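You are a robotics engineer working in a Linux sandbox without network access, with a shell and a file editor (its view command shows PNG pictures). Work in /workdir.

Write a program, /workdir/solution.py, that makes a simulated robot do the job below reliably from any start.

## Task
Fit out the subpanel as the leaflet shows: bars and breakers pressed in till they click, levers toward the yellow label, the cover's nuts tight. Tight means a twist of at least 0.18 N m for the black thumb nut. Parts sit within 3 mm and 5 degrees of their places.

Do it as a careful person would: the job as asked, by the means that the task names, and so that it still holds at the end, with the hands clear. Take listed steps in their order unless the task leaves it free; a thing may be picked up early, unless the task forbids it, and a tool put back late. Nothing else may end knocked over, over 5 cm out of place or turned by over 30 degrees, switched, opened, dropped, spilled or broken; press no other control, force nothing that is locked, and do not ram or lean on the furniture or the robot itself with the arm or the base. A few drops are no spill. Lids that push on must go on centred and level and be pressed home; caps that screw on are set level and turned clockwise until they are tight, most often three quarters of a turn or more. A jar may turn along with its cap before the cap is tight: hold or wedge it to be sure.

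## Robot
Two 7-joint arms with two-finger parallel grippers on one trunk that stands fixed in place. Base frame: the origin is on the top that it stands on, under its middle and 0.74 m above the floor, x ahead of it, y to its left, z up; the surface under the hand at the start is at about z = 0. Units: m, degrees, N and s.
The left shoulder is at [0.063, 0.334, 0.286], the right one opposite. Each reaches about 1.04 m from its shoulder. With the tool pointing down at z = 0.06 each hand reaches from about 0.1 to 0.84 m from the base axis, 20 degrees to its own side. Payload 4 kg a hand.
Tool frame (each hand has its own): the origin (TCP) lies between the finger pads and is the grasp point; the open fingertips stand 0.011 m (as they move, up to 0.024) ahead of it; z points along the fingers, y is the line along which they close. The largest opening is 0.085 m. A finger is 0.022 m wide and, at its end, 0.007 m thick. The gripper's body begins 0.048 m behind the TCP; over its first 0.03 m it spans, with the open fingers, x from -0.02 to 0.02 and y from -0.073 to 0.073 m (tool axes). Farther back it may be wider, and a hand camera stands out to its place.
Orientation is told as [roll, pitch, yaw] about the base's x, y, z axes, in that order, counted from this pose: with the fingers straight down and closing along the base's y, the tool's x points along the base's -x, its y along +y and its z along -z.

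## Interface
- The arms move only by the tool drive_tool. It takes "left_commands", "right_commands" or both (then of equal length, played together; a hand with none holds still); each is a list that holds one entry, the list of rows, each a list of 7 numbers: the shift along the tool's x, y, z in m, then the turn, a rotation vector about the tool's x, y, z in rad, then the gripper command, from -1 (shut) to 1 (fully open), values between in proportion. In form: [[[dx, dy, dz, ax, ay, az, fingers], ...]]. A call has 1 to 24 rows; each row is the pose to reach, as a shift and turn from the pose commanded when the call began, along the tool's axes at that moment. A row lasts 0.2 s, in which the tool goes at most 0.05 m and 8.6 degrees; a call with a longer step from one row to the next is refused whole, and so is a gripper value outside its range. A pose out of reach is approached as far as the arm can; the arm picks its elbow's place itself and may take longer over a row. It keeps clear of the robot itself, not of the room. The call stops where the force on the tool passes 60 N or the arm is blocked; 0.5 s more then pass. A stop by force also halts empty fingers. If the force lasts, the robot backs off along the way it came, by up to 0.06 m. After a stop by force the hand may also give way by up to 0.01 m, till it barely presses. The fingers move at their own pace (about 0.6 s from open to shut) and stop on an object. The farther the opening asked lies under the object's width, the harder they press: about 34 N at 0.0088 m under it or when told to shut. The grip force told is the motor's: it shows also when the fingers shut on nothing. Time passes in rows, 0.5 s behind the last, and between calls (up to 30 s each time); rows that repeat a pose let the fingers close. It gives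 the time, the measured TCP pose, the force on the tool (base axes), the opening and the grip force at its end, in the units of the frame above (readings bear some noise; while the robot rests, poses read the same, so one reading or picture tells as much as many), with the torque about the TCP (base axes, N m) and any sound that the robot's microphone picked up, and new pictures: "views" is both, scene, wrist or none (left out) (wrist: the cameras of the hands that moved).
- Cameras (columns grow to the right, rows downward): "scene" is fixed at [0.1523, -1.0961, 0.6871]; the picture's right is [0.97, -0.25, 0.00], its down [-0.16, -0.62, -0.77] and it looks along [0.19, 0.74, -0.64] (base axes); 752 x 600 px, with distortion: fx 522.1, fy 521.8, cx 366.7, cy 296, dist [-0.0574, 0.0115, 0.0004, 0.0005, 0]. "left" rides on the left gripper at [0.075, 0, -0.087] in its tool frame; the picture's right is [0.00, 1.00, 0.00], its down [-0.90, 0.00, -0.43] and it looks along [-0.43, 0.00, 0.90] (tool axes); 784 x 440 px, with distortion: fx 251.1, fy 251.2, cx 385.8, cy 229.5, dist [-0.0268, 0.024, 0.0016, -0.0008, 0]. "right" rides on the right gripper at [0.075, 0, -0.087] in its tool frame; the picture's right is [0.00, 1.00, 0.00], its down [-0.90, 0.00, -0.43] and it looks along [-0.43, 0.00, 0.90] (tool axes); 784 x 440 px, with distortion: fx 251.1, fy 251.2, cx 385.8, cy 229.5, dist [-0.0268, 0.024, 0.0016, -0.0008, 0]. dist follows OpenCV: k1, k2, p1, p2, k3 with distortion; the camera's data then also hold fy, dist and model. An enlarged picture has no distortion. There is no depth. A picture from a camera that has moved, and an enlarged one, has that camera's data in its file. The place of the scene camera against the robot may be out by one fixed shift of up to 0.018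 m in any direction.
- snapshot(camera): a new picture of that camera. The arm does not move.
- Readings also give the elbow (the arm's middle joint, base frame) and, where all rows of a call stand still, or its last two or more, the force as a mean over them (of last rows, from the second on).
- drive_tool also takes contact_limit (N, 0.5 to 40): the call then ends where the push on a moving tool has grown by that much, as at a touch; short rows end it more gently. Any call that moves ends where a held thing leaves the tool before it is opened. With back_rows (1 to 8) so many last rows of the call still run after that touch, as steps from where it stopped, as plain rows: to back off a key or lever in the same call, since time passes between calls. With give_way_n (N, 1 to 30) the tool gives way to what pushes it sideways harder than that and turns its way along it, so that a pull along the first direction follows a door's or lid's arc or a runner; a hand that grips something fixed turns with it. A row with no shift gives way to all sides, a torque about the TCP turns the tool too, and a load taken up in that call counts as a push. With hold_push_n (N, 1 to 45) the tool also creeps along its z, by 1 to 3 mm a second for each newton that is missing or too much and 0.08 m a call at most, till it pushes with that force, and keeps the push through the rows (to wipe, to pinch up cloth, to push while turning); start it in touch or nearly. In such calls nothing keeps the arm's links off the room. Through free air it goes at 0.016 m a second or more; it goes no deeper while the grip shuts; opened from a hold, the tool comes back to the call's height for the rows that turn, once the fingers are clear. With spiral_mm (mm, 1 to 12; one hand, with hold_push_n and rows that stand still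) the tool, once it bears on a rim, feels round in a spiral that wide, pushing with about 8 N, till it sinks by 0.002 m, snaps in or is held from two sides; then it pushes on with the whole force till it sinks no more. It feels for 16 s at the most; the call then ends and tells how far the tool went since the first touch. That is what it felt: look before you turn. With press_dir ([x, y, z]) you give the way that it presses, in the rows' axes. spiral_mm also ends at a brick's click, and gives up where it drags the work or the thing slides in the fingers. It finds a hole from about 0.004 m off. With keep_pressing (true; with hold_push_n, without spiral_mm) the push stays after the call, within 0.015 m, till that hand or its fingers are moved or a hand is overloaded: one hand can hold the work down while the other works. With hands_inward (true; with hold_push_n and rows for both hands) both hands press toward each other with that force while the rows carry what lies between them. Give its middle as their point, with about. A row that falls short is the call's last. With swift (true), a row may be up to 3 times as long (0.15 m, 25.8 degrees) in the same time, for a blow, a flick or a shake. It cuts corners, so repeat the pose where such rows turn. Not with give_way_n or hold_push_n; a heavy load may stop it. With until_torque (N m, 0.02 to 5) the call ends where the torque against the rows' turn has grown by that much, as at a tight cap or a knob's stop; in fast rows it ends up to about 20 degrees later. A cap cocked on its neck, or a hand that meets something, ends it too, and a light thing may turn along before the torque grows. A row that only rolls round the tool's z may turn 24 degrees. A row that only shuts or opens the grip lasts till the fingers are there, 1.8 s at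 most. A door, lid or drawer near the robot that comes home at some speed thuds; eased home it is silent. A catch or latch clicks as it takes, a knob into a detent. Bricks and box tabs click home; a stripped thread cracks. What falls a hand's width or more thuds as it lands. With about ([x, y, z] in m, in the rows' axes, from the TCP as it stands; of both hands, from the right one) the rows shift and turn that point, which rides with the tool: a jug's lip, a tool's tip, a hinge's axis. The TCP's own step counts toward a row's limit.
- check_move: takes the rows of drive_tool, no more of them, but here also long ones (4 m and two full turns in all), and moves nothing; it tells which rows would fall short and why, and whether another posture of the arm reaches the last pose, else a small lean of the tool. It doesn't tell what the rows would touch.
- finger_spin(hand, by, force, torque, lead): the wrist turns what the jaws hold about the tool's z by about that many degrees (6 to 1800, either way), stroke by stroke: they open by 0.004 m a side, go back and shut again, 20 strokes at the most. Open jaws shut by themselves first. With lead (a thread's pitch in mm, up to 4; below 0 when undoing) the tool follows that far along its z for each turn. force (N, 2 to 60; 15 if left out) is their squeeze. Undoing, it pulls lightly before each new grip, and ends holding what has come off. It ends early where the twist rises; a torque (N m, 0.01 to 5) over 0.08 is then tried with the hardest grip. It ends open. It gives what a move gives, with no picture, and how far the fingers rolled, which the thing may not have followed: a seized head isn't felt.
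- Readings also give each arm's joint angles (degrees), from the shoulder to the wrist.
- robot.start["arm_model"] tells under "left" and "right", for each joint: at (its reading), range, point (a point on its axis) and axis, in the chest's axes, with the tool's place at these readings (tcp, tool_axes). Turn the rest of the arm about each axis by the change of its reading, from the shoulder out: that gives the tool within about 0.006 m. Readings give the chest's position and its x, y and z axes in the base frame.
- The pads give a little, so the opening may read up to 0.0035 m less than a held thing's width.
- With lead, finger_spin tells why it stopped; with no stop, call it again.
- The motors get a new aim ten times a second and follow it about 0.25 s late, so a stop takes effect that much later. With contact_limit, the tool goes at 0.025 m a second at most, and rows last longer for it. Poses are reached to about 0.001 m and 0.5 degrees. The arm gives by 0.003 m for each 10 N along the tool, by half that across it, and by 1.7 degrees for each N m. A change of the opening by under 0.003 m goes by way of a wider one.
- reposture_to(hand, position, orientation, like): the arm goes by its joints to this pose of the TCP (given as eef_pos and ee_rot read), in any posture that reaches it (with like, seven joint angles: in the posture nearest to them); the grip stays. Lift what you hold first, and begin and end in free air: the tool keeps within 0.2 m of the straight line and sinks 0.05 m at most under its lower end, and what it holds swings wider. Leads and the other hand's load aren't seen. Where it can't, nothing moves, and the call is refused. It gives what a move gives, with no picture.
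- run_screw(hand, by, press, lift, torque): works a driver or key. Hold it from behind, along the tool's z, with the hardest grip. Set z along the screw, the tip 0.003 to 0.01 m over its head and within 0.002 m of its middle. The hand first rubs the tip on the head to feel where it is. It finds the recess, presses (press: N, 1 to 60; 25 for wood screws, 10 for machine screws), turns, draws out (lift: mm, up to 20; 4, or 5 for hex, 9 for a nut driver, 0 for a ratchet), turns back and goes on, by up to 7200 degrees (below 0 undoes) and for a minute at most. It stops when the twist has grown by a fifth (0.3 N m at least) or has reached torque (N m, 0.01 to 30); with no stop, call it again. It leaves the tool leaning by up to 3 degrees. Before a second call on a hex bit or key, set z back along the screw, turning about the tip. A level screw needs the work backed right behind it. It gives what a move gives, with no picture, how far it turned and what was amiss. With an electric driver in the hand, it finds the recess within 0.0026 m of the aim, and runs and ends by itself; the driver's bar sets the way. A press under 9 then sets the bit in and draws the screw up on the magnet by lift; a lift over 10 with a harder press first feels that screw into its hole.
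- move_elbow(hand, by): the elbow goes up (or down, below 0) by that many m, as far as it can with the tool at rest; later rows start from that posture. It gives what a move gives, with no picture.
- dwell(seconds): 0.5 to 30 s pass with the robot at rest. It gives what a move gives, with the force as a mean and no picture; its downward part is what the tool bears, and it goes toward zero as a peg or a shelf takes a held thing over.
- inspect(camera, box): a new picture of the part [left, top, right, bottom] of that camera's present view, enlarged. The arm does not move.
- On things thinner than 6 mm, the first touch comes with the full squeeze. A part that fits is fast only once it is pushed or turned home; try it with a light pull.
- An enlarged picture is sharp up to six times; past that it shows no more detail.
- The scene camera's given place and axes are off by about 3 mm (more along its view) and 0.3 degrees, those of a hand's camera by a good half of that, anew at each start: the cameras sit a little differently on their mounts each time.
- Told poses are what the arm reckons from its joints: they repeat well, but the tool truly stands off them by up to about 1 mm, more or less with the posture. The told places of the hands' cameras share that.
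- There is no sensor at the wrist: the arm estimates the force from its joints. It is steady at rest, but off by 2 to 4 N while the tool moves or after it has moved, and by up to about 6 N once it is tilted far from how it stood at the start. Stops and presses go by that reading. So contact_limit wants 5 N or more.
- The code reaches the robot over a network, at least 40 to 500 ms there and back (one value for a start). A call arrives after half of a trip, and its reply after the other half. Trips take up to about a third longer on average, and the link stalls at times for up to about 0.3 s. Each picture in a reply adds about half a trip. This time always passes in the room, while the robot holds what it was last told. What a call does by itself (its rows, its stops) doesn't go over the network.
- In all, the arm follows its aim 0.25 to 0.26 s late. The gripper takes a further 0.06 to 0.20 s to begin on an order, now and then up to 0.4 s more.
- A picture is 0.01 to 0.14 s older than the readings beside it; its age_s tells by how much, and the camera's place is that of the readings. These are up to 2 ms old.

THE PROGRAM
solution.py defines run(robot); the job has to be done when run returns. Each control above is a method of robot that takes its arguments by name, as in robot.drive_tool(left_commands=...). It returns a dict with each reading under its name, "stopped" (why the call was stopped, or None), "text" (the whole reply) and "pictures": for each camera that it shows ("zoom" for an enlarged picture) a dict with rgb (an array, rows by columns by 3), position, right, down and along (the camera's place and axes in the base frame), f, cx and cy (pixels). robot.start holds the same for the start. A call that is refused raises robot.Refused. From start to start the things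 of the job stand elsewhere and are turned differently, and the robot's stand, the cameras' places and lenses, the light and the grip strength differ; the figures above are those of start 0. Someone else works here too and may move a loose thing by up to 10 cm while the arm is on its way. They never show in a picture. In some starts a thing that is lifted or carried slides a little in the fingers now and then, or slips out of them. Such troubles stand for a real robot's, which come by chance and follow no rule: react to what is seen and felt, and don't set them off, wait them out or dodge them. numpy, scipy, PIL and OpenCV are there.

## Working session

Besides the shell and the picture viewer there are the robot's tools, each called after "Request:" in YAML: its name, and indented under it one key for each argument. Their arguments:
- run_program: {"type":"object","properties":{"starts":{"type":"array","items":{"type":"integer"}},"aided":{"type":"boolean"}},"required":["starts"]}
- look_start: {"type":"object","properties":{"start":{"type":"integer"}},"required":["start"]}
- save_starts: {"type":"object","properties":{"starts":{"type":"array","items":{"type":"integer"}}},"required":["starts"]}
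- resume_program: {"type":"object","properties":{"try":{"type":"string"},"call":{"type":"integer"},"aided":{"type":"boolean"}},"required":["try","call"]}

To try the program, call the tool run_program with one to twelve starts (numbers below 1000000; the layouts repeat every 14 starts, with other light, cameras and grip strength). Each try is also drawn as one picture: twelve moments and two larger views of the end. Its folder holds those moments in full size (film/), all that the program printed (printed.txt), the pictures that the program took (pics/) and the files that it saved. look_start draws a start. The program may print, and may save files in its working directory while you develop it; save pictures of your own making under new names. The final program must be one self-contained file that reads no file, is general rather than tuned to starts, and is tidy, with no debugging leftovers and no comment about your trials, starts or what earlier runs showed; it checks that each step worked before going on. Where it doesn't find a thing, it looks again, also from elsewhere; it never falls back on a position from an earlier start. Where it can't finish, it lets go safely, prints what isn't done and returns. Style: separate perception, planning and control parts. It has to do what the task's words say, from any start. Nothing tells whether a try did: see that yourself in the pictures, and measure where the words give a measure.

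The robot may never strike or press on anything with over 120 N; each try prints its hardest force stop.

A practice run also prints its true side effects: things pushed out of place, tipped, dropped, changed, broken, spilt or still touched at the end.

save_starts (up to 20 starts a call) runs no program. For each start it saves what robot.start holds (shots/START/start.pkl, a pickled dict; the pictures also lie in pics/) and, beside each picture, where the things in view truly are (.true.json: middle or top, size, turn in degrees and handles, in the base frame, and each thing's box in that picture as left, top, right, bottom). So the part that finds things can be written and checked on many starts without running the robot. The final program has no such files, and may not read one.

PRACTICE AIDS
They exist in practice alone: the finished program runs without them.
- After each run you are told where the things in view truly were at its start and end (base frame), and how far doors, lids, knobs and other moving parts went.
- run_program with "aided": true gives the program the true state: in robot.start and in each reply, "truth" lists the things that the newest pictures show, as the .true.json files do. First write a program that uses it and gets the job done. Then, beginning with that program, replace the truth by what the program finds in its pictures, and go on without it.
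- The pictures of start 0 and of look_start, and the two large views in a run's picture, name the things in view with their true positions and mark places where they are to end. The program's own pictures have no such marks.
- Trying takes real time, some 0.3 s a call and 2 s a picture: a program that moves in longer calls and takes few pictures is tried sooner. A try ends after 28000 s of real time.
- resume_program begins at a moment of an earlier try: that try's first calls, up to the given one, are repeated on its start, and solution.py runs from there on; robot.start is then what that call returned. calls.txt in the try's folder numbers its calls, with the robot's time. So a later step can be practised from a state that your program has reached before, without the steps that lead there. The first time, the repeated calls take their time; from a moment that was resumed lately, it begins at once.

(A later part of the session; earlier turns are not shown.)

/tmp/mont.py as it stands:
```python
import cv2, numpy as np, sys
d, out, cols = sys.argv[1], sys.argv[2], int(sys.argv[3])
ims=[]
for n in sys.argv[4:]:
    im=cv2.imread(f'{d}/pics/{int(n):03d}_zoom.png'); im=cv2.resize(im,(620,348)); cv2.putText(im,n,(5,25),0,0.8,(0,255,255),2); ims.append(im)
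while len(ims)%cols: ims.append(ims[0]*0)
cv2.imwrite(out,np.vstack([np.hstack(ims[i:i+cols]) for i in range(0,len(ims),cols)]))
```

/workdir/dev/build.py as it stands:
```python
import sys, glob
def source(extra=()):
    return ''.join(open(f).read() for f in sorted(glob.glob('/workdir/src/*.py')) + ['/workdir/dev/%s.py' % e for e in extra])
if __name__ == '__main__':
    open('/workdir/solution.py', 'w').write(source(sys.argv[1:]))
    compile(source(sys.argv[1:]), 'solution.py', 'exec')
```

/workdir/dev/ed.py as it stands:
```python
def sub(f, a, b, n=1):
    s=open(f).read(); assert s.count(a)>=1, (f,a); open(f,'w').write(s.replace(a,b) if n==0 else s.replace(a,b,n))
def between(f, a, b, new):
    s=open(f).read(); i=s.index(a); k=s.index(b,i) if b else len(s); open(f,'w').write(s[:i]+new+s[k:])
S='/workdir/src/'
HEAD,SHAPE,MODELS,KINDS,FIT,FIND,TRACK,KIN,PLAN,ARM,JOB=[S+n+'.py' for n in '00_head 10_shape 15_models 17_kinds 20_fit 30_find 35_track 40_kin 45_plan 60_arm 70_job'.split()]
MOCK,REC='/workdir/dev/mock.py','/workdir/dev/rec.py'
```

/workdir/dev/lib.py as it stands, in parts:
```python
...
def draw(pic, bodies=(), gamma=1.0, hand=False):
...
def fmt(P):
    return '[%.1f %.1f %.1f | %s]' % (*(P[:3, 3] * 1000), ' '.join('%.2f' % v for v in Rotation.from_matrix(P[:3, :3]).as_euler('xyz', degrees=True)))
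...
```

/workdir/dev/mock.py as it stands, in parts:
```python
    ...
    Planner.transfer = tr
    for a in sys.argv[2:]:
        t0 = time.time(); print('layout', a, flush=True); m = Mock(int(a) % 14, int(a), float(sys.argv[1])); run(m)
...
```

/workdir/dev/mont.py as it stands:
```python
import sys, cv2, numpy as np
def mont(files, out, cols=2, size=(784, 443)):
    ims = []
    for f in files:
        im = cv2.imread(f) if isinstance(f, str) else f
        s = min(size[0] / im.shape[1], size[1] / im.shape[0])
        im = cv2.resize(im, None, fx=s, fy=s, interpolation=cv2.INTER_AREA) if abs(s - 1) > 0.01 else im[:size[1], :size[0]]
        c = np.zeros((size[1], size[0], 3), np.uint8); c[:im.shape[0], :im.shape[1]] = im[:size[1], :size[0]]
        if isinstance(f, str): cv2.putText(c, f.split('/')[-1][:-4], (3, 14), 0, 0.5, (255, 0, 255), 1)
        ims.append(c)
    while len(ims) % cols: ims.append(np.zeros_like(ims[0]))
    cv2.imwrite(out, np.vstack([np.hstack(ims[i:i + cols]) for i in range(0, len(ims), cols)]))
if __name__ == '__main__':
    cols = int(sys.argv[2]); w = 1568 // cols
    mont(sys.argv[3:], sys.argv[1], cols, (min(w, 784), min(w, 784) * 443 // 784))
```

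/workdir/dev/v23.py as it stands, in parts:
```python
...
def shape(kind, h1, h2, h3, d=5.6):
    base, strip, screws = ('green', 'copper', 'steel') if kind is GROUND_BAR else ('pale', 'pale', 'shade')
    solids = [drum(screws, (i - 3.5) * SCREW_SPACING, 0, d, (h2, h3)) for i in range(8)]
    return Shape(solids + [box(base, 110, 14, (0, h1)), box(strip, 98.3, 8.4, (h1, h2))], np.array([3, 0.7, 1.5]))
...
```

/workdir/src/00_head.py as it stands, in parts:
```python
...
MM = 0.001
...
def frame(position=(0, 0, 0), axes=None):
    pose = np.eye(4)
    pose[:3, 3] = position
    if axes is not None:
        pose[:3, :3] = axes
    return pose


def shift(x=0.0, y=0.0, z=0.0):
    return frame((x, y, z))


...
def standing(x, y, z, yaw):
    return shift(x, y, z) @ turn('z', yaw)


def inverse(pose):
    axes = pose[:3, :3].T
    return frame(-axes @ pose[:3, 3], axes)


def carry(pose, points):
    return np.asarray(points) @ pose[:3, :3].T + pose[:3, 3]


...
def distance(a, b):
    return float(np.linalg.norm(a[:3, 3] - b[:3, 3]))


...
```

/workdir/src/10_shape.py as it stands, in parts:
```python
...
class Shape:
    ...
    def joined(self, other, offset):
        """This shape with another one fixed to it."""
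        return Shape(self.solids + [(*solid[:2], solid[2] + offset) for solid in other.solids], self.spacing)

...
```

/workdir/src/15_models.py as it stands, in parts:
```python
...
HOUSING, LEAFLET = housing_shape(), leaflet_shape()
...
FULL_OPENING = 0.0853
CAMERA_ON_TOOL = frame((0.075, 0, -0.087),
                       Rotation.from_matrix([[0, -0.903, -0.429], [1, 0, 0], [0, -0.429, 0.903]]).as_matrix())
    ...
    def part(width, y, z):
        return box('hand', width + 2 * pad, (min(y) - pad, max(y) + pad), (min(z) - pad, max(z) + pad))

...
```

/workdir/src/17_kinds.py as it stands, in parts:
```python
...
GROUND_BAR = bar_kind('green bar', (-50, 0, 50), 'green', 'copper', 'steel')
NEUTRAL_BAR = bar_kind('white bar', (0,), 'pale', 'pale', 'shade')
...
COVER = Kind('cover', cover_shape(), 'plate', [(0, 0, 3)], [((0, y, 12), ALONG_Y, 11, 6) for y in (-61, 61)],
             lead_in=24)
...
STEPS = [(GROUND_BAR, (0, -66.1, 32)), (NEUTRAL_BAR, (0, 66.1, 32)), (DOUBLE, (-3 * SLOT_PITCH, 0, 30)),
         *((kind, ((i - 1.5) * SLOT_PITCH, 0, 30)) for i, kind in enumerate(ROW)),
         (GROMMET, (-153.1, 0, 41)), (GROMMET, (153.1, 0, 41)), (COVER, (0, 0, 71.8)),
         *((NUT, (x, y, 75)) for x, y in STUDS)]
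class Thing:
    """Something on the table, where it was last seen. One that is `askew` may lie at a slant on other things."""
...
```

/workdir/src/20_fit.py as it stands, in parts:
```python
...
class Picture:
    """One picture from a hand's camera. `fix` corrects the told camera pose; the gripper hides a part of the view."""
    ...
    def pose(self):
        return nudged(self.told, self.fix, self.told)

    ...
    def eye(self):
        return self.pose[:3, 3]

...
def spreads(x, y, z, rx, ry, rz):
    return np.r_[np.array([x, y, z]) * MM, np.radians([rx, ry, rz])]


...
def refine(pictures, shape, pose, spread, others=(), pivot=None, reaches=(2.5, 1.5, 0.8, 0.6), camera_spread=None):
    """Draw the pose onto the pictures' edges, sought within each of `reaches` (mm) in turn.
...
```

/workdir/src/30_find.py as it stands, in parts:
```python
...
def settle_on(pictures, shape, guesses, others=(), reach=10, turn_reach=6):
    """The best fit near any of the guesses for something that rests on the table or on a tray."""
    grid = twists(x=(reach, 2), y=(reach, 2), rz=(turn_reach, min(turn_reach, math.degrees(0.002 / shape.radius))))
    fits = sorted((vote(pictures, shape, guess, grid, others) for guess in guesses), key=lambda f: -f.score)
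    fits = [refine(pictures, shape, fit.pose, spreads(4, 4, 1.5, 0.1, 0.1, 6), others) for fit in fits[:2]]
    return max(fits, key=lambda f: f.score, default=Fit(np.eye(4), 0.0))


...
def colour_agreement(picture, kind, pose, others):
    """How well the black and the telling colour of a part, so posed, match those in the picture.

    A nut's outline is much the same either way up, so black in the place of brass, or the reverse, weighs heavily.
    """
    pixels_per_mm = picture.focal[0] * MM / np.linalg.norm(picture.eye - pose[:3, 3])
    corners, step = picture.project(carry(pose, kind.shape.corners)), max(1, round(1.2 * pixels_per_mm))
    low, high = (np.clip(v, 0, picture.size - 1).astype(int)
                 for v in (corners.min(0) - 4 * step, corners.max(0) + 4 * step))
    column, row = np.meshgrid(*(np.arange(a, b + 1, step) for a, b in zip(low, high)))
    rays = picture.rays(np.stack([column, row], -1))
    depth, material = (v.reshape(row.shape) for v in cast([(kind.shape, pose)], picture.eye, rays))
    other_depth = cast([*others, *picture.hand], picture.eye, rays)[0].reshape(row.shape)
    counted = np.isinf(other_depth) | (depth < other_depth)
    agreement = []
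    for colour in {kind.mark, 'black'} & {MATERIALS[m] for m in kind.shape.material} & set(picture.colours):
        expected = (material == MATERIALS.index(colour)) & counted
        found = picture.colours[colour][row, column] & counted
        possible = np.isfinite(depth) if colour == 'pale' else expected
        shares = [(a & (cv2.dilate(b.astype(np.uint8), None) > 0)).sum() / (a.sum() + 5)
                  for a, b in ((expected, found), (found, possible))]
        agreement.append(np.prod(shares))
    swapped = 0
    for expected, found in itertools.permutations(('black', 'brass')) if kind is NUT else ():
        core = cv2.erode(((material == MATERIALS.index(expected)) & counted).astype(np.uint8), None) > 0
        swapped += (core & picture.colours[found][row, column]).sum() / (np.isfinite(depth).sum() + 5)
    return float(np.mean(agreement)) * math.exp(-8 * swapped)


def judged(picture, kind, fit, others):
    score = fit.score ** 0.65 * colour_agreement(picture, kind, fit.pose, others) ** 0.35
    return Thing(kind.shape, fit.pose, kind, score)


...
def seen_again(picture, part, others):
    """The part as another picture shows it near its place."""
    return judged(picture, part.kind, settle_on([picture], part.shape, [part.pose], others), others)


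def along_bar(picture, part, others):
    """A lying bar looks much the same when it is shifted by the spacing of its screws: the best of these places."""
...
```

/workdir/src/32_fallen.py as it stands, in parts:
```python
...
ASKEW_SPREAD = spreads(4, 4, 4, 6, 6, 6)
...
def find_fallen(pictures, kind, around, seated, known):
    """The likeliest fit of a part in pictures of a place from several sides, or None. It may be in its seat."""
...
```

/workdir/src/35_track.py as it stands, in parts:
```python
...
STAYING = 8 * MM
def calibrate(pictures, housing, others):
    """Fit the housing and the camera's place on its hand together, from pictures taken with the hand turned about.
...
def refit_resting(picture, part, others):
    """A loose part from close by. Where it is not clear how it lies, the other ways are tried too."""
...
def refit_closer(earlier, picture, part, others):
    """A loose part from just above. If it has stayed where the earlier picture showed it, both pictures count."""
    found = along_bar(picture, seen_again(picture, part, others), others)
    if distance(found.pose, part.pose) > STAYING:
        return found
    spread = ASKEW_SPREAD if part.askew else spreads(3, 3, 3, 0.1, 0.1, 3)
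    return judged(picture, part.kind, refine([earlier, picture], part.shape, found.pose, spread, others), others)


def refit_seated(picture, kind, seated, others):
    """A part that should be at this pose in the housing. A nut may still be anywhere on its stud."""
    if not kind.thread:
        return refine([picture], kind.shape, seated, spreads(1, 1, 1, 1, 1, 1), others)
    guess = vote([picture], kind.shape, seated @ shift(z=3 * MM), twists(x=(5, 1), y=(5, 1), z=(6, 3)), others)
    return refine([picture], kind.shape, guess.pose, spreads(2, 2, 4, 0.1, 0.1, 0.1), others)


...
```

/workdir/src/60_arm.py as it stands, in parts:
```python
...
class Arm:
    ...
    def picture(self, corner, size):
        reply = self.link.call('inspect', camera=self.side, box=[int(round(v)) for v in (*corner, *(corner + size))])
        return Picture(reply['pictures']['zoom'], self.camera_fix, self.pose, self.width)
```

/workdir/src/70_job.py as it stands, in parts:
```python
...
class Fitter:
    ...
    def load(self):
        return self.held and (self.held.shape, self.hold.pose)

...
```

```bash
cd /workdir; cat > dev/v32.py <<'E'
import sys; sys.path.insert(0,'/workdir/dev')
from lib import *
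D='/workdir/runs/034_start88/pics/'
fix=np.zeros(6)
def J(n,w,D=D):
    d=json.load(open(D+'%03d_zoom.json'%n)); d['rgb']=cv2.imread(D+'%03d_zoom.png'%n)[...,::-1].copy()
    cam=frame(d['position'],Rotation.from_matrix(np.array([d['right'],d['down'],d['along']]).T).as_matrix())
    p=Picture(d,fix,cam@inverse(CAMERA_ON_TOOL),w); p.name='x/%d.png'%n; p.width=w
    return p
H=Thing(HOUSING.joined(GROUND_BAR.shape,np.array(STEPS[0][1])*MM),standing(0.297,-0.243,0,178))
cover=Thing(COVER.shape,standing(0.294,-0.594,0.004,9),COVER)
r=calibrate([J(n,FULL_OPENING) for n in (93,97,100)],H,[]); H.pose=r.pose
others=[(H.shape,H.pose),(cover.shape,cover.pose)]
if __name__=='__main__':
    print(fmt(r.pose),r.score,fix)
    k=NEUTRAL_BAR
    ps=[J(n,FULL_OPENING) for n in (186,189,193)]
    f=find_fallen(ps,k,np.array([0.347,-0.404,0.055]),H.pose@shift(0,0.0661,0.032),others); print(f and (fmt(f.pose),f.score))
    best=None
    for yaw in range(0,360,5):
        fit=settle_on(ps,k.shape,[standing(0.347,-0.404,0,yaw)@k.rests[1]],others,reach=6,turn_reach=3)
        if best is None or fit.score>best.score: best=fit
    print('true',fmt(best.pose),best.score,[round(judged(p,k,best,others).score,2) for p in ps]); T=best.pose
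    pickle.dump(T,open('/tmp/T88.pkl','wb'))
    ims=[]
    for n,w in ((176,FULL_OPENING),(179,0.026),(182,FULL_OPENING),(197,FULL_OPENING),(200,0.026),(186,FULL_OPENING)):
        p=J(n,w); fit=settle_on([p],k.shape,[T],others)
        t=refit_resting(p,Thing(k.shape,T,k),others)
        print(n,fmt(inverse(T)@fit.pose),'edges %.2f colour %.2f'%(fit.score,colour_agreement(p,k,fit.pose,others)),'| resting',fmt(inverse(T)@t.pose),'%.2f'%t.score)
        ims.append(draw(p,[(k.shape,fit.pose)]))
    cv2.imwrite('/tmp/a.png',np.vstack([np.hstack(ims[i:i+2]) for i in (0,2,4)]))
E
OMP_NUM_THREADS=1 python3 -W ignore dev/v32.py
```

```text
[296.5 -241.4 -0.5 | -0.01 -0.00 178.54] 0.9369997956728959 [-0.00152444  0.00035819  0.00134593  0.00093983  0.00182362 -0.00305842]
('[337.4 -396.8 52.1 | 15.25 -89.46 133.73]', 0.7083357319722074)
true [337.3 -396.8 52.7 | 4.92 89.91 -26.30] 0.5851143233590788 [0.7, 0.7, 0.7]
176 [-1.4 -0.5 0.9 | -2.48 -0.02 0.04] edges 0.83 colour 0.95 | resting [-1.4 -0.5 0.9 | -2.48 -0.02 0.04] 0.87
179 [1.1 0.1 2.9 | -0.01 -0.00 0.01] edges 0.81 colour 0.00 | resting [1.1 0.1 2.9 | -0.01 -0.00 0.01] 0.00
182 [-0.8 -0.5 -1.1 | -2.37 -0.00 0.03] edges 0.82 colour 0.68 | resting [-3.5 0.1 6.5 | -1.32 0.08 -0.02] 0.82
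197 [-0.4 -0.4 -0.6 | -2.61 -0.00 0.04] edges 0.89 colour 0.96 | resting [-0.4 -0.4 -0.6 | -2.61 -0.00 0.04] 0.91
200 [-0.5 -2.1 7.2 | -6.96 0.00 0.03] edges 0.54 colour 0.00 | resting [-1.5 0.8 8.3 | -0.07 -0.09 -179.98] 0.44
186 [-1.0 -0.8 0.5 | -0.72 -0.03 0.01] edges 0.56 colour 0.96 | resting [-1.0 -0.8 0.5 | -0.72 -0.03 0.01] 0.67
```

View /tmp/a.png

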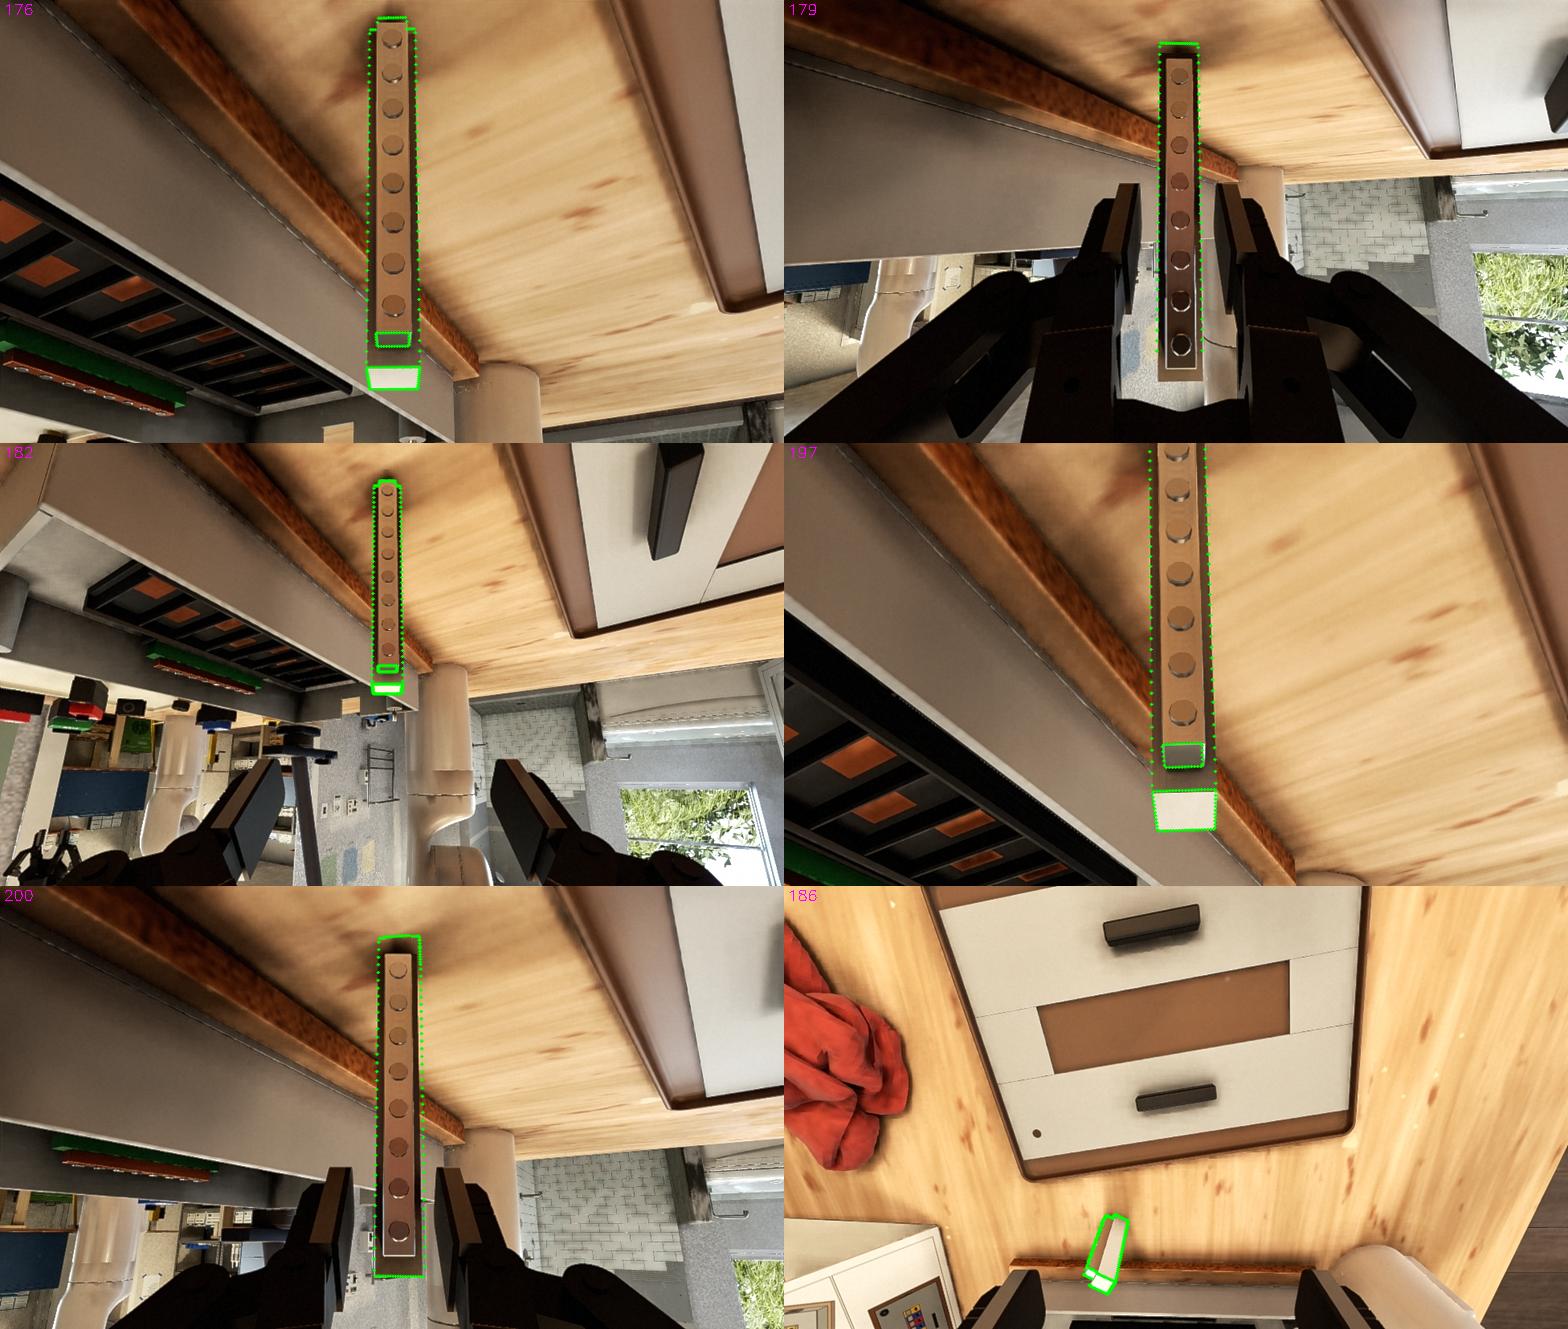

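```bash
cd /workdir/dev; python3 - <<'E'
from ed import *
sub(FIND, """        possible = np.isfinite(depth) if colour == 'pale' else expected
        shares = [(a & (cv2.dilate(b.astype(np.uint8), None) > 0)).sum() / (a.sum() + 5)
                  for a, b in ((expected, found), (found, possible))]
        agreement.append(np.prod(shares))
""", """        possible = np.isfinite(depth) if colour == 'pale' else expected
        shares = [(a & (cv2.dilate(b.astype(np.uint8), None) > 0)).sum() / (a.sum() + 5)
                  for a, b in ((expected, found), (found, possible))]
        out_of_sight = colour == 'pale' and picture.eye[2] < carry(pose, kind.shape.corners)[:, 2].max() + 0.02
        agreement.append(0.7 if out_of_sight else np.prod(shares))
""")
sub(FIND, """so black in the place of brass, or the reverse, weighs heavily.
""", """so black in the place of brass, or the reverse, weighs heavily.
    A pale part shows its colour only from above, so a view from the side tells nothing either way.
""")
between(TRACK, "    found = along_bar(picture, seen_again(picture, part, others), others)\n    if distance", "\n\ndef refit_seated", """    found = along_bar(picture, seen_again(picture, part, others), others)
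    spread = ASKEW_SPREAD if part.askew else spreads(3, 3, 3, 0.1, 0.1, 3)
    fits = (refine([earlier, picture], part.shape, pose, spread, others) for pose in (part.pose, found.pose))
    stayed = judged(picture, part.kind, max(fits, key=lambda fit: fit.score), others)
    return found if distance(found.pose, part.pose) > STAYING and found.score > stayed.score else stayed
""")
E
cat > /tmp/t32.py <<'E'
import sys; sys.path.insert(0,'/workdir/dev')
from v32 import *
T=pickle.load(open('/tmp/T88.pkl','rb')); k=NEUTRAL_BAR
for a,b in ((176,179),(197,200)):
    pa,pb=J(a,FULL_OPENING),J(b,0.026)
    t=refit_resting(pa,Thing(k.shape,T,k),others); u=refit_closer(pa,pb,t,others)
    print(fmt(inverse(T)@t.pose),t.score,fmt(inverse(T)@u.pose),u.score)
E
OMP_NUM_THREADS=1 python3 -W ignore /tmp/t32.py
sed -e "s/^    for a in sys.argv\[2:\]:/    import traceback\n    _ds = Fitter.do_step\n    def ds(self):\n        try: _ds(self)\n        except Trouble: raise\n        except Exception: traceback.print_exc(); raise\n    Fitter.do_step = ds\n&/" -i mock.py
cp -r ../src /tmp/src_new; mkdir -p /tmp/old/dev; cp *.py /tmp/old/dev; sed -i 's#/workdir/src#/tmp/src_0455#' /tmp/old/dev/build.py; sed -i "s#/workdir/dev'#/tmp/old/dev'#" /tmp/old/dev/lib.py /tmp/old/dev/mock.py
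cd /tmp/old/dev; REC=10 OMP_NUM_THREADS=1 python3 -W ignore mock.py 0.08 10 > /tmp/m10.txt 2>&1; grep -n -A150 "slid \[-2.5" /tmp/m10.txt | cut -c1-220 | awk 'NR<45 || NR>140'; tail -50 /tmp/m10.txt | cut -c1-200
```

```text
[-1.4 -0.5 0.9 | -2.48 -0.02 0.04] 0.8657520577763058 [-1.7 -0.4 1.3 | -2.02 -0.02 0.07] 0.8027152548686639
[-0.4 -0.4 -0.6 | -2.61 -0.00 0.04] 0.9116683641379741 [-1.2 -0.3 0.4 | -2.24 -0.01 0.03] 0.7961019117025812
217:   !! t=691 slid [-2.5 -0.0 2.8 | 0.00 -1.24 0.00]
218- 695 c346    held p81 [-4.9 -0.1 7.9 | -0.0 -8.6 0.1] 0.83 
219- 695 c346    housing p81 [-0.0 -0.2 0.3 | 0.0 -0.0 0.2] 0.98 
220- 700 c349    held p82 [-5.0 -0.1 8.0 | -0.1 -8.7 0.1] 0.82 
221- 700 c349    housing p82 [-0.0 0.0 0.0 | -0.0 0.0 -0.1] 0.95 
222-   !! t=703 part on housing (limit 8)
223- 703 c351      drive_tool 8 stopped: force | heard: None | F [0, 0, 0] z 112.6 w 16.2 
224-   !! t=704 part on housing (limit 16)
225- 704 c352      drive_tool 16 stopped: force | heard: None | F [0, 0, 0] z 112.3 w 16.2 
226- 704 c352    press False at [-0.0 -0.0 22.7 | 0.0 -0.0 0.0] 
227- 706 c354    held p83 [-5.0 -0.2 8.1 | -0.2 -8.7 0.3] 0.78 
228- 706 c354    housing p83 [0.0 0.1 0.0 | -0.0 -0.0 0.1] 0.98 
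229- 710 c356      drive_tool 8 stopped: force | heard: None | F [0, 0, 0] z 112.3 w 16.2 
230- 711 c357      drive_tool 16 stopped: force | heard: None | F [0, 0, 0] z 112.3 w 16.2 
231- 711 c357    press False at [-0.1 -0.1 22.6 | -0.1 0.0 -0.0] 
232- 715 c360      drive_tool 8 stopped: force | heard: None | F [0, 0, 0] z 118.0 w 16.2 
233- 716 c361      drive_tool 16 stopped: force | heard: None | F [0, 0, 0] z 118.0 w 16.2 
234- 716 c361    press False at [0.9 -0.0 28.3 | 0.0 -0.0 -0.0] 
235- 720 c364      drive_tool 8 stopped: force | heard: None | F [0, 0, 0] z 118.1 w 16.2 
236- 721 c365      drive_tool 16 stopped: force | heard: None | F [0, 0, 0] z 118.1 w 16.2 
237- 721 c365    press False at [-0.9 0.1 28.4 | 0.0 0.0 0.1] 
238- 726 c368      drive_tool 8 stopped: force | heard: None | F [0, 0, 0] z 112.7 w 16.2 
239- 727 c369      drive_tool 16 stopped: force | heard: None | F [0, 0, 0] z 112.4 w 16.2 
240- 727 c369    press False at [-0.0 0.8 22.7 | 0.0 -0.0 -0.0] 
241- 732 c372      drive_tool 8 stopped: force | heard: None | F [0, 0, 0] z 112.3 w 16.2 
242- 733 c373      drive_tool 16 stopped: force | heard: None | F [0, 0, 0] z 112.3 w 16.2 
243- 733 c373    press False at [-0.0 -0.9 22.6 | 0.0 0.0 -0.0] 
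244- 739 c376      drive_tool 8 stopped: force | heard: None | F [0, 0, 0] z 112.3 w 16.2 
245- 740 c377      drive_tool 16 stopped: force | heard: None | F [0, 0, 0] z 112.3 w 16.2 
246- 740 c377    press False at [-0.0 0.0 22.6 | 0.0 -0.0 0.4] 
247- 745 c380      drive_tool 8 stopped: force | heard: None | F [0, 0, 0] z 112.3 w 16.2 
248- 746 c381      drive_tool 16 stopped: force | heard: None | F [0, 0, 0] z 112.3 w 16.2 
249- 746 c381    press False at [-0.0 -0.1 22.6 | 0.0 0.0 -0.3] 
250- 750 c384      drive_tool 8 stopped: force | heard: None | F [0, 0, 0] z 118.0 w 16.2 
251- 751 c385      drive_tool 16 stopped: force | heard: None | F [0, 0, 0] z 118.0 w 16.2 
252- 751 c385    press False at [1.8 0.0 28.3 | 0.0 -0.0 -0.0] 
253- 755 c388      drive_tool 8 stopped: force | heard: None | F [0, 0, 0] z 118.0 w 16.2 
254- 756 c389      drive_tool 16 stopped: force | heard: None | F [0, 0, 0] z 118.0 w 16.2 
255- 756 c389    press False at [-1.9 0.1 28.3 | 0.0 0.0 -0.0] 
256- 761 c392      drive_tool 8 stopped: force | heard: None | F [0, 0, 0] z 112.3 w 16.2 
257- 762 c393      drive_tool 16 stopped: force | heard: None | F [0, 0, 0] z 112.3 w 16.2 
258- 762 c393    press False at [0.0 1.8 22.6 | 0.0 -0.0 0.1] 
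259- 768 c396      drive_tool 8 stopped: force | heard: None | F [0, 0, 0] z 112.3 w 16.2 
260- 769 c397      drive_tool 16 stopped: force | heard: None | F [0, 0, 0] z 112.3 w 16.2 
357-1014 c547      drive_tool 16 stopped: force | heard: None | F [0, 0, 0] z 104.3 w 16.5 
358-1014 c547    press False at [-0.0 1.7 16.6 | -0.0 0.1 0.0] 
359-1020 c550      drive_tool 8 stopped: force | heard: None | F [0, 0, 0] z 104.6 w 16.5 
360-1021 c551      drive_tool 16 stopped: force | heard: None | F [0, 0, 0] z 104.3 w 16.5 
361-1021 c551    press False at [0.0 -1.9 16.6 | -0.0 -0.0 0.0] 
362-grommet: it does not go into its seat
363-1030 c557    held p96 [2.4 -0.1 7.4 | -0.1 -8.3 -0.1] 0.78 
364-1040 c561      drive_tool 6 stopped: force | heard: None | F [0, 0, 0] z 46.8 w 16.5 
365-   !! t=1041 dropped grommet from -0.000
366-      lies at [261.3 -88.6 30.0 | 180.00 0.00 -75.17]
367-1044 c563 == grommet ('right', '[248.0 -85.5 0.0 | 0.0 0.0 0.0]', 'seat', 'hold 0 cost 20') 
--
440:== layout 10 done 10 sim 1184 calls 639 pics 116 real 218 ['dropped white bar from 0.133', 'moved green breaker to [315.0 30.2 4.0 | 0.00 0.00 -77.35]', 'slid [-3.1 -0.0 -0.1 | 0.00 7.65 0.00]', 'moved yellow breaker
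grommet: it has not stayed in its seat
1098 c596 find p105  
1104 c599 find p106  
1111 c602 find p107  
1117 c606 find p108  
1124 c609 find p109 
        grommet [150.8 383.7 2.2 | 0.0 0.0 90.3] 0.59 
1130 c612 find p110  
1130 c612 == grommet ('right', '[186.5 -92.6 1.8 | 0.0 -0.0 164.5]', 'seat', 'hold 0 cost 27') 
  1130 grommet ('right', 'seat', 'hold 0 cost 27') 0.1s
1133 c615    resting p111 [186.0 -89.7 0.5 | 0.0 -0.0 165.0] d [1.2 -2.7 -1.3 | 0.0 0.0 0.5] 0.96 
1140 c618    closer p112 [185.9 -90.0 -0.6 | 0.0 -0.0 165.0] d [0.0 0.3 -1.2 | -0.0 -0.0 0.0] 0.98 
1148 c622    picked w 16.2 (15.0) off [-0.0 0.0 0.0 | 0.0 0.0 0.0] 
1155 c626    held p113 [0.0 -0.1 0.0 | -0.1 0.0 0.1] 0.77 
1155 c626    housing p113 [0.0 -0.2 0.3 | 0.0 -0.0 -0.0] 0.99 
1160 c629    held p114 [0.0 -0.2 -0.1 | -0.0 0.1 0.1] 0.92 
1160 c629    housing p114 [-0.0 -0.0 -0.1 | 0.0 0.0 -0.0] 0.97 
1166 c631      drive_tool 8 stopped: force | heard: None | F [0, 0, 0] z 80.5 w 16.2 
1167 c632      drive_tool 16 stopped: force | heard: None | F [0, 0, 0] z 80.5 w 16.2 
1167 c632    press True at [0.1 0.0 -0.3 | 0.0 -0.0 0.0] 
1171 c635    housing p115 [-0.0 -0.0 0.0 | 0.0 0.0 0.0] 0.98 
1171 c635    seat look p115 0.96 
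1171 c635    in seat p115 [0.1 0.0 -0.2 | 0.1 -0.0 0.1] 
1171 c635 == grommet ('left', '[150.8 383.7 2.2 | 0.0 0.0 90.3]', 'relay [365.0 -67.5 0.0 | 0.0 0.0 120.0]', 'hold 8 cost 41') (2.6s)
  1171 grommet ('left', 'relay [365.0 -67.5 0.0 | 0.00 0.00 120.00]', 'hold 8 cost 41') 2.6s
Traceback (most recent call last):
  File "/tmp/old/dev/mock.py", line 188, in ds
    try: _ds(self)
         ~~~^^^^^^
  File "solution", line 2249, in do_step
  File "<string>", line 73, in _advance
  File "solution", line 2231, in advance
  File "solution", line 2220, in fetch
  File "<string>", line 48, in f
  File "solution", line 2010, in pick
  File "solution", line 1989, in watch
  File "solution", line 1796, in look
  File "<string>", line 13, in _picture
  File "solution", line 1803, in picture
  File "<string>", line 35, in _call
  File "solution", line 1666, in call
  File "/tmp/old/dev/mock.py", line 152, in inspect
    m, edge = up(m), up(edge); m[edge] = mat(R[edge])
                                         ~~~^^^^^^^^^
  File "/tmp/old/dev/mock.py", line 148, in mat
    def mat(r): return np.concatenate([cast(bodies, eye, r[k:k + 20000])[1] for k in range(0, len(r), 20000)])
                       ~~~~~~~~~~~~~~^^^^^^^^^^^^^^^^^^^^^^^^^^^^^^^^^^^^^^^^^^^^^^^^^^^^^^^^^^^^^^^^^^^^^^^^^
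ValueError: need at least one array to concatenate
Stopped: need at least one array to concatenate. Not done: grommet, cover, thumb nut, thumb nut.
== layout 10 done 10 sim 1184 calls 639 pics 116 real 218 ['dropped white bar from 0.133', 'moved green breaker to [315.0 30.2 4.0 | 0.00 0.00 -77.35]', 'slid [-3.1 -0.0 -0.1 | 0.00 7.65 0.00]', 'move
```

```bash
cd /workdir; sed -n 196,218p /tmp/m10.txt | cut -c1-200; grep -n -E "resting|closer|==|picked|grommet" /tmp/m10.txt | awk -F: '$1>218' | cut -c1-200; sed -i 's/def mat(r): return np.concatenate(\[cast(bodies, eye, r\[k:k + 20000\])\[1\] for k in range(0, len(r), 20000)\])/def mat(r): return np.concatenate([cast(bodies, eye, r[k:k + 20000])[1] for k in range(0, len(r) + 1, 20000)])/' dev/mock.py; grep -c "len(r) + 1" dev/mock.py
```

```text
 627 c311      drive_tool 8 stopped: force | heard: snap | F [0, 0, 0] z 91.9 w 49.5 
 627 c311    press True at [0.0 0.1 0.4 | 0.0 0.0 0.0] 
 630 c314    housing p75 [0.0 0.0 0.0 | 0.0 0.0 -0.0] 0.99 
 630 c314    seat look p75 0.97 
 630 c314    in seat p75 [-0.0 0.1 0.3 | 0.0 -0.0 -0.1] 
 630 c314 == grommet ('right', '[153.6 -15.5 1.7 | -0.0 0.0 28.1]', 'seat', 'hold 0 cost 39') 
   630 grommet ('right', 'seat', 'hold 0 cost 39') 0.2s
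 649 c321    resting p76 [153.2 -13.3 0.3 | 0.0 0.0 28.1] d [0.7 2.2 -1.4 | 0.0 -0.0 -0.0] 0.97 
 656 c324    closer p77 [153.1 -13.0 -0.6 | 0.0 -0.0 28.1] d [0.0 0.3 -0.9 | 0.0 -0.0 -0.0] 0.98 
 664 c328    picked w 16.2 (15.0) off [-0.0 0.0 -0.0 | 0.0 0.0 0.0] 
   !! t=667 dropped grommet from 0.131
      lies at [217.5 8.0 20.1 | 90.00 0.00 9.92]
 667 c329      reposture_to  stopped: it left the tool | heard: None | F [0, 0, 0] z 170.0 w 0.0 
grommet: it slipped out of the fingers
 670 c332 find p78 
        grommet [220.9 -9.9 2.4 | 0.0 0.0 10.0] 0.83 
 670 c332 == grommet ('right', '[220.9 -9.9 2.4 | 0.0 0.0 10.0]', 'seat', 'hold 0 cost 18') 
   670 grommet ('right', 'seat', 'hold 0 cost 18') 0.1s
 673 c335    resting p79 [220.6 -8.9 2.5 | 0.0 0.0 10.1] d [-0.1 1.0 0.2 | 0.0 -0.0 0.1] 0.80 
 679 c338    closer p80 [220.6 -9.0 5.8 | 0.0 0.0 10.1] d [0.0 -0.1 3.3 | 0.0 0.0 0.0] 0.70 
 688 c342    picked w 16.2 (15.0) off [-0.0 0.0 0.0 | 0.0 0.0 0.0] 
   !! t=691 slid [-2.5 -0.0 2.8 | 0.00 -1.24 0.00]
 695 c346    held p81 [-4.9 -0.1 7.9 | -0.0 -8.6 0.1] 0.83 
262:grommet: it does not go into its seat
265: 792 c409 == grommet ('right', '[248.0 -85.5 0.0 | 0.0 0.0 0.0]', 'seat', 'hold 0 cost 20') 
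266:   792 grommet ('right', 'seat', 'hold 0 cost 20') 0.2s
267: 794 c412    resting p85 [248.0 -88.2 1.9 | 0.0 0.0 0.0] d [-0.0 -2.7 1.9 | 0.0 0.0 0.0] 0.84 
268: 801 c415    closer p86 [248.0 -86.5 5.8 | 0.0 -0.0 0.1] d [-0.0 1.7 3.9 | 0.0 -0.0 0.1] 0.81 
269: 809 c419    picked w 16.5 (15.0) off [0.0 0.0 -0.0 | 0.0 0.0 0.0] 
312:grommet: it does not go into its seat
315: 914 c486 == grommet ('right', '[248.0 -85.5 0.0 | 0.0 0.0 0.0]', 'seat', 'hold 0 cost 20') 
316:   914 grommet ('right', 'seat', 'hold 0 cost 20') 0.2s
317: 916 c489    resting p91 [248.0 -88.5 1.5 | -0.0 -0.0 -0.1] d [0.0 -3.0 1.5 | -0.0 -0.0 -0.1] 0.84 
318: 923 c492    closer p92 [248.0 -87.0 5.9 | -0.0 -0.0 -0.1] d [-0.0 1.5 4.4 | 0.0 -0.0 0.0] 0.81 
319: 931 c496    picked w 16.5 (15.0) off [-0.0 0.0 -0.0 | 0.0 0.0 0.0] 
362:grommet: it does not go into its seat
365:   !! t=1041 dropped grommet from -0.000
367:1044 c563 == grommet ('right', '[248.0 -85.5 0.0 | 0.0 0.0 0.0]', 'seat', 'hold 0 cost 20') 
368:  1044 grommet ('right', 'seat', 'hold 0 cost 20') 0.2s
369:1046 c566    resting p97 [238.8 -82.4 10.3 | -35.3 90.0 -20.5] d [-9.2 3.1 10.3 | -35.3 90.0 -20.5] 0.34 
371:        grommet [261.2 -89.0 0.8 | -0.0 -0.0 104.9] 0.97 
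372:grommet: it is not where it was
373:1048 c568 == grommet ('right', '[261.2 -89.0 0.8 | -0.0 -0.0 104.9]', 'seat', 'hold 0 cost 25') 
374:  1048 grommet ('right', 'seat', 'hold 0 cost 25') 0.2s
375:1055 c571    resting p99 [261.5 -88.5 0.1 | 0.0 -0.0 104.9] d [0.4 -0.4 -0.8 | 0.0 -0.0 -0.0] 0.93 
376:1062 c574    closer p100 [261.3 -88.6 -0.6 | -0.0 -0.0 104.9] d [0.0 0.2 -0.7 | -0.0 0.0 0.0] 0.95 
377:1070 c578    picked w 16.2 (15.0) off [0.0 0.0 0.0 | 0.0 0.0 0.0] 
385:   !! t=1089 dropped grommet from 0.044
391:grommet: it has not stayed in its seat
397:        grommet [150.8 383.7 2.2 | 0.0 0.0 90.3] 0.59 
399:1130 c612 == grommet ('right', '[186.5 -92.6 1.8 | 0.0 -0.0 164.5]', 'seat', 'hold 0 cost 27') 
400:  1130 grommet ('right', 'seat', 'hold 0 cost 27') 0.1s
401:1133 c615    resting p111 [186.0 -89.7 0.5 | 0.0 -0.0 165.0] d [1.2 -2.7 -1.3 | 0.0 0.0 0.5] 0.96 
402:1140 c618    closer p112 [185.9 -90.0 -0.6 | 0.0 -0.0 165.0] d [0.0 0.3 -1.2 | -0.0 -0.0 0.0] 0.98 
403:1148 c622    picked w 16.2 (15.0) off [-0.0 0.0 0.0 | 0.0 0.0 0.0] 
414:1171 c635 == grommet ('left', '[150.8 383.7 2.2 | 0.0 0.0 90.3]', 'relay [365.0 -67.5 0.0 | 0.0 0.0 120.0]', 'hold 8 cost 41') (2.6s)
415:  1171 grommet ('left', 'relay [365.0 -67.5 0.0 | 0.00 0.00 120.00]', 'hold 8 cost 41') 2.6s
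439:Stopped: need at least one array to concatenate. Not done: grommet, cover, thumb nut, thumb nut.
440:== layout 10 done 10 sim 1184 calls 639 pics 116 real 218 ['dropped white bar from 0.133', 'moved green breaker to [315.0 30.2 4.0 | 0.00 0.00 -77.35]', 'slid [-3.1 -0.0 -0.1 | 0.00 7.65 0.00]', '
1
```

```bash
cd /workdir; cat dev/x17.py; for f in runs/029*/printed.txt runs/030*/printed.txt; do awk '/== grommet/{g=1} /== cover/{g=0} g&&/resting|closer/{printf "%s:%s:%s ", $3,$4,$NF} END{print ""}' $f; done; grep -l slipped runs/0[2-3]*/printed.txt | xargs grep slipped
```

```text
_step0 = Fitter.do_step
def _step(self):
    if len(STEPS) - len(self.steps) >= 5: raise Trouble('enough for now')
    _step0(self)
Fitter.do_step = _step
Fitter.ATTEMPTS, Fitter.SEARCHES = 8, 1
_dropped = set()
_install0 = Fitter.install
def _install(self, seat):
    n = len(STEPS) - len(self.steps)
    key = int(abs(self.link.robot.start['left_eef_pos'][0]) * 1e4)
    rng = np.random.default_rng(key + n)
    if n not in _dropped and n in ((0, 2, 4), (1, 3, 4))[key % 2]:
        _dropped.add(n); arm = self.arm
        self.carry_over(self.table.housing.pose @ seat)
        a = rng.uniform(0, 2 * np.pi); r = rng.uniform(0.008, 0.03)
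        arm.move(shift(r * np.cos(a), r * np.sin(a), 0) @ arm.aim @ turn('z', rng.uniform(-15, 15)), step=0.02, rest=1)
        log('DROPPING step', n, round(r * 1000))
        arm.set_fingers(min(self.hold.width + 0.012, FULL_OPENING)); arm.set_fingers(0); self.rise()
    elif n == 1 and n not in _dropped:
        _dropped.add(n); arm = self.arm
        pose = arm.aim @ self.hold.pose
        arm.move(shift(z=-0.03) @ pose @ turn('x', 22) @ inverse(self.hold.pose), step=0.02, rest=1)
        log('DROPPING on the table', n)
        arm.set_fingers(0.04); arm.set_fingers(0); self.rise()
    _install0(self, seat)
Fitter.install = _install
_wrap(None, 'find_fallen', lambda r, pics, *a: 'fallen p%d %s' % (pics[-1].number, r and '%s %.2f' % (fmt(r.pose), r.score)))
resting:p58:0.94 resting:p59:0.94 resting:p63:0.97 resting:p64:0.98 
resting:p58:0.95 resting:p59:0.97 resting:p63:0.92 resting:p64:0.92 resting:p69:0.83 resting:p70:0.87 
resting:p67:0.95 resting:p68:0.94 resting:p72:0.96 resting:p73:0.97 resting:p75:0.95 resting:p76:0.93 
resting:p58:0.92 resting:p59:0.90 resting:p61:0.94 resting:p62:0.94 resting:p66:0.93 resting:p67:0.91 resting:p69:0.97 resting:p70:0.98 
resting:p58:0.86 resting:p59:0.84 resting:p63:0.95 resting:p64:0.93 
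resting:p61:0.91 resting:p62:0.92 resting:p66:0.89 resting:p67:0.89 resting:p69:0.93 resting:p70:0.94 
resting:p72:0.92 resting:p73:0.70 resting:p78:0.91 resting:p79:0.89 resting:p83:0.91 resting:p84:0.92 
resting:p79:0.93 closer:p80:0.88 resting:p84:0.91 closer:p85:0.92 resting:p87:0.92 closer:p88:0.93 
resting:p61:0.88 closer:p62:0.90 resting:p66:0.92 closer:p67:0.91 resting:p69:0.92 closer:p70:0.92 
resting:p58:0.95 closer:p59:0.97 resting:p63:0.93 closer:p64:0.95 
resting:p58:0.89 closer:p59:0.88 resting:p64:0.88 closer:p65:0.89 resting:p69:0.93 closer:p70:0.93 
resting:p61:0.91 closer:p62:0.66 resting:p64:0.97 closer:p65:0.76 resting:p69:0.91 closer:p70:0.87 
resting:p64:0.93 closer:p65:0.95 resting:p69:0.96 closer:p70:0.97 
resting:p63:0.93 closer:p64:0.92 resting:p68:0.93 closer:p69:0.94 
resting:p61:0.96 closer:p62:0.97 resting:p66:0.92 closer:p67:0.92 resting:p72:0.89 closer:p73:0.87 
runs/029_start78/printed.txt:blue breaker: it slipped out of the fingers
runs/030_start73/printed.txt:blue breaker: it slipped out of the fingers
runs/030_start73/printed.txt:red breaker: it slipped out of the fingers
runs/030_start73/printed.txt:thumb nut: it slipped out of the fingers
runs/031_start14/printed.txt:green bar: it slipped out of the fingers
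runs/031_start14/printed.txt:green bar: it slipped out of the fingers
runs/031_start14/printed.txt:white bar: it slipped out of the fingers
runs/031_start21/printed.txt:green bar: it slipped out of the fingers
runs/031_start21/printed.txt:green bar: it slipped out of the fingers
runs/031_start21/printed.txt:white bar: it slipped out of the fingers
runs/031_start3/printed.txt:green bar: it slipped out of the fingers
runs/031_start3/printed.txt:white bar: it slipped out of the fingers
runs/032_start16/printed.txt:blue breaker: it slipped out of the fingers
runs/032_start16/printed.txt:yellow breaker: it slipped out of the fingers
runs/032_start3/printed.txt:green breaker: it slipped out of the fingers
runs/032_start3/printed.txt:red breaker: it slipped out of the fingers
runs/032_start3/printed.txt:cover: it slipped out of the fingers
runs/032_start41/printed.txt:green bar: it slipped out of the fingers
runs/032_start41/printed.txt:green bar: it slipped out of the fingers
runs/033_start16/printed.txt:white bar: it slipped out of the fingers
runs/033_start21/printed.txt:green bar: it slipped out of the fingers
runs/033_start21/printed.txt:white bar: it slipped out of the fingers
runs/033_start21/printed.txt:green breaker: it slipped out of the fingers
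runs/033_start21/printed.txt:yellow breaker: it slipped out of the fingers
runs/033_start3/printed.txt:green bar: it slipped out of the fingers
runs/033_start3/printed.txt:white bar: it slipped out of the fingers
runs/033_start3/printed.txt:green breaker: it slipped out of the fingers
runs/033_start3/printed.txt:yellow breaker: it slipped out of the fingers
runs/034_start88/printed.txt:white bar: it slipped out of the fingers
runs/034_start93/printed.txt:green breaker: it slipped out of the fingers
```

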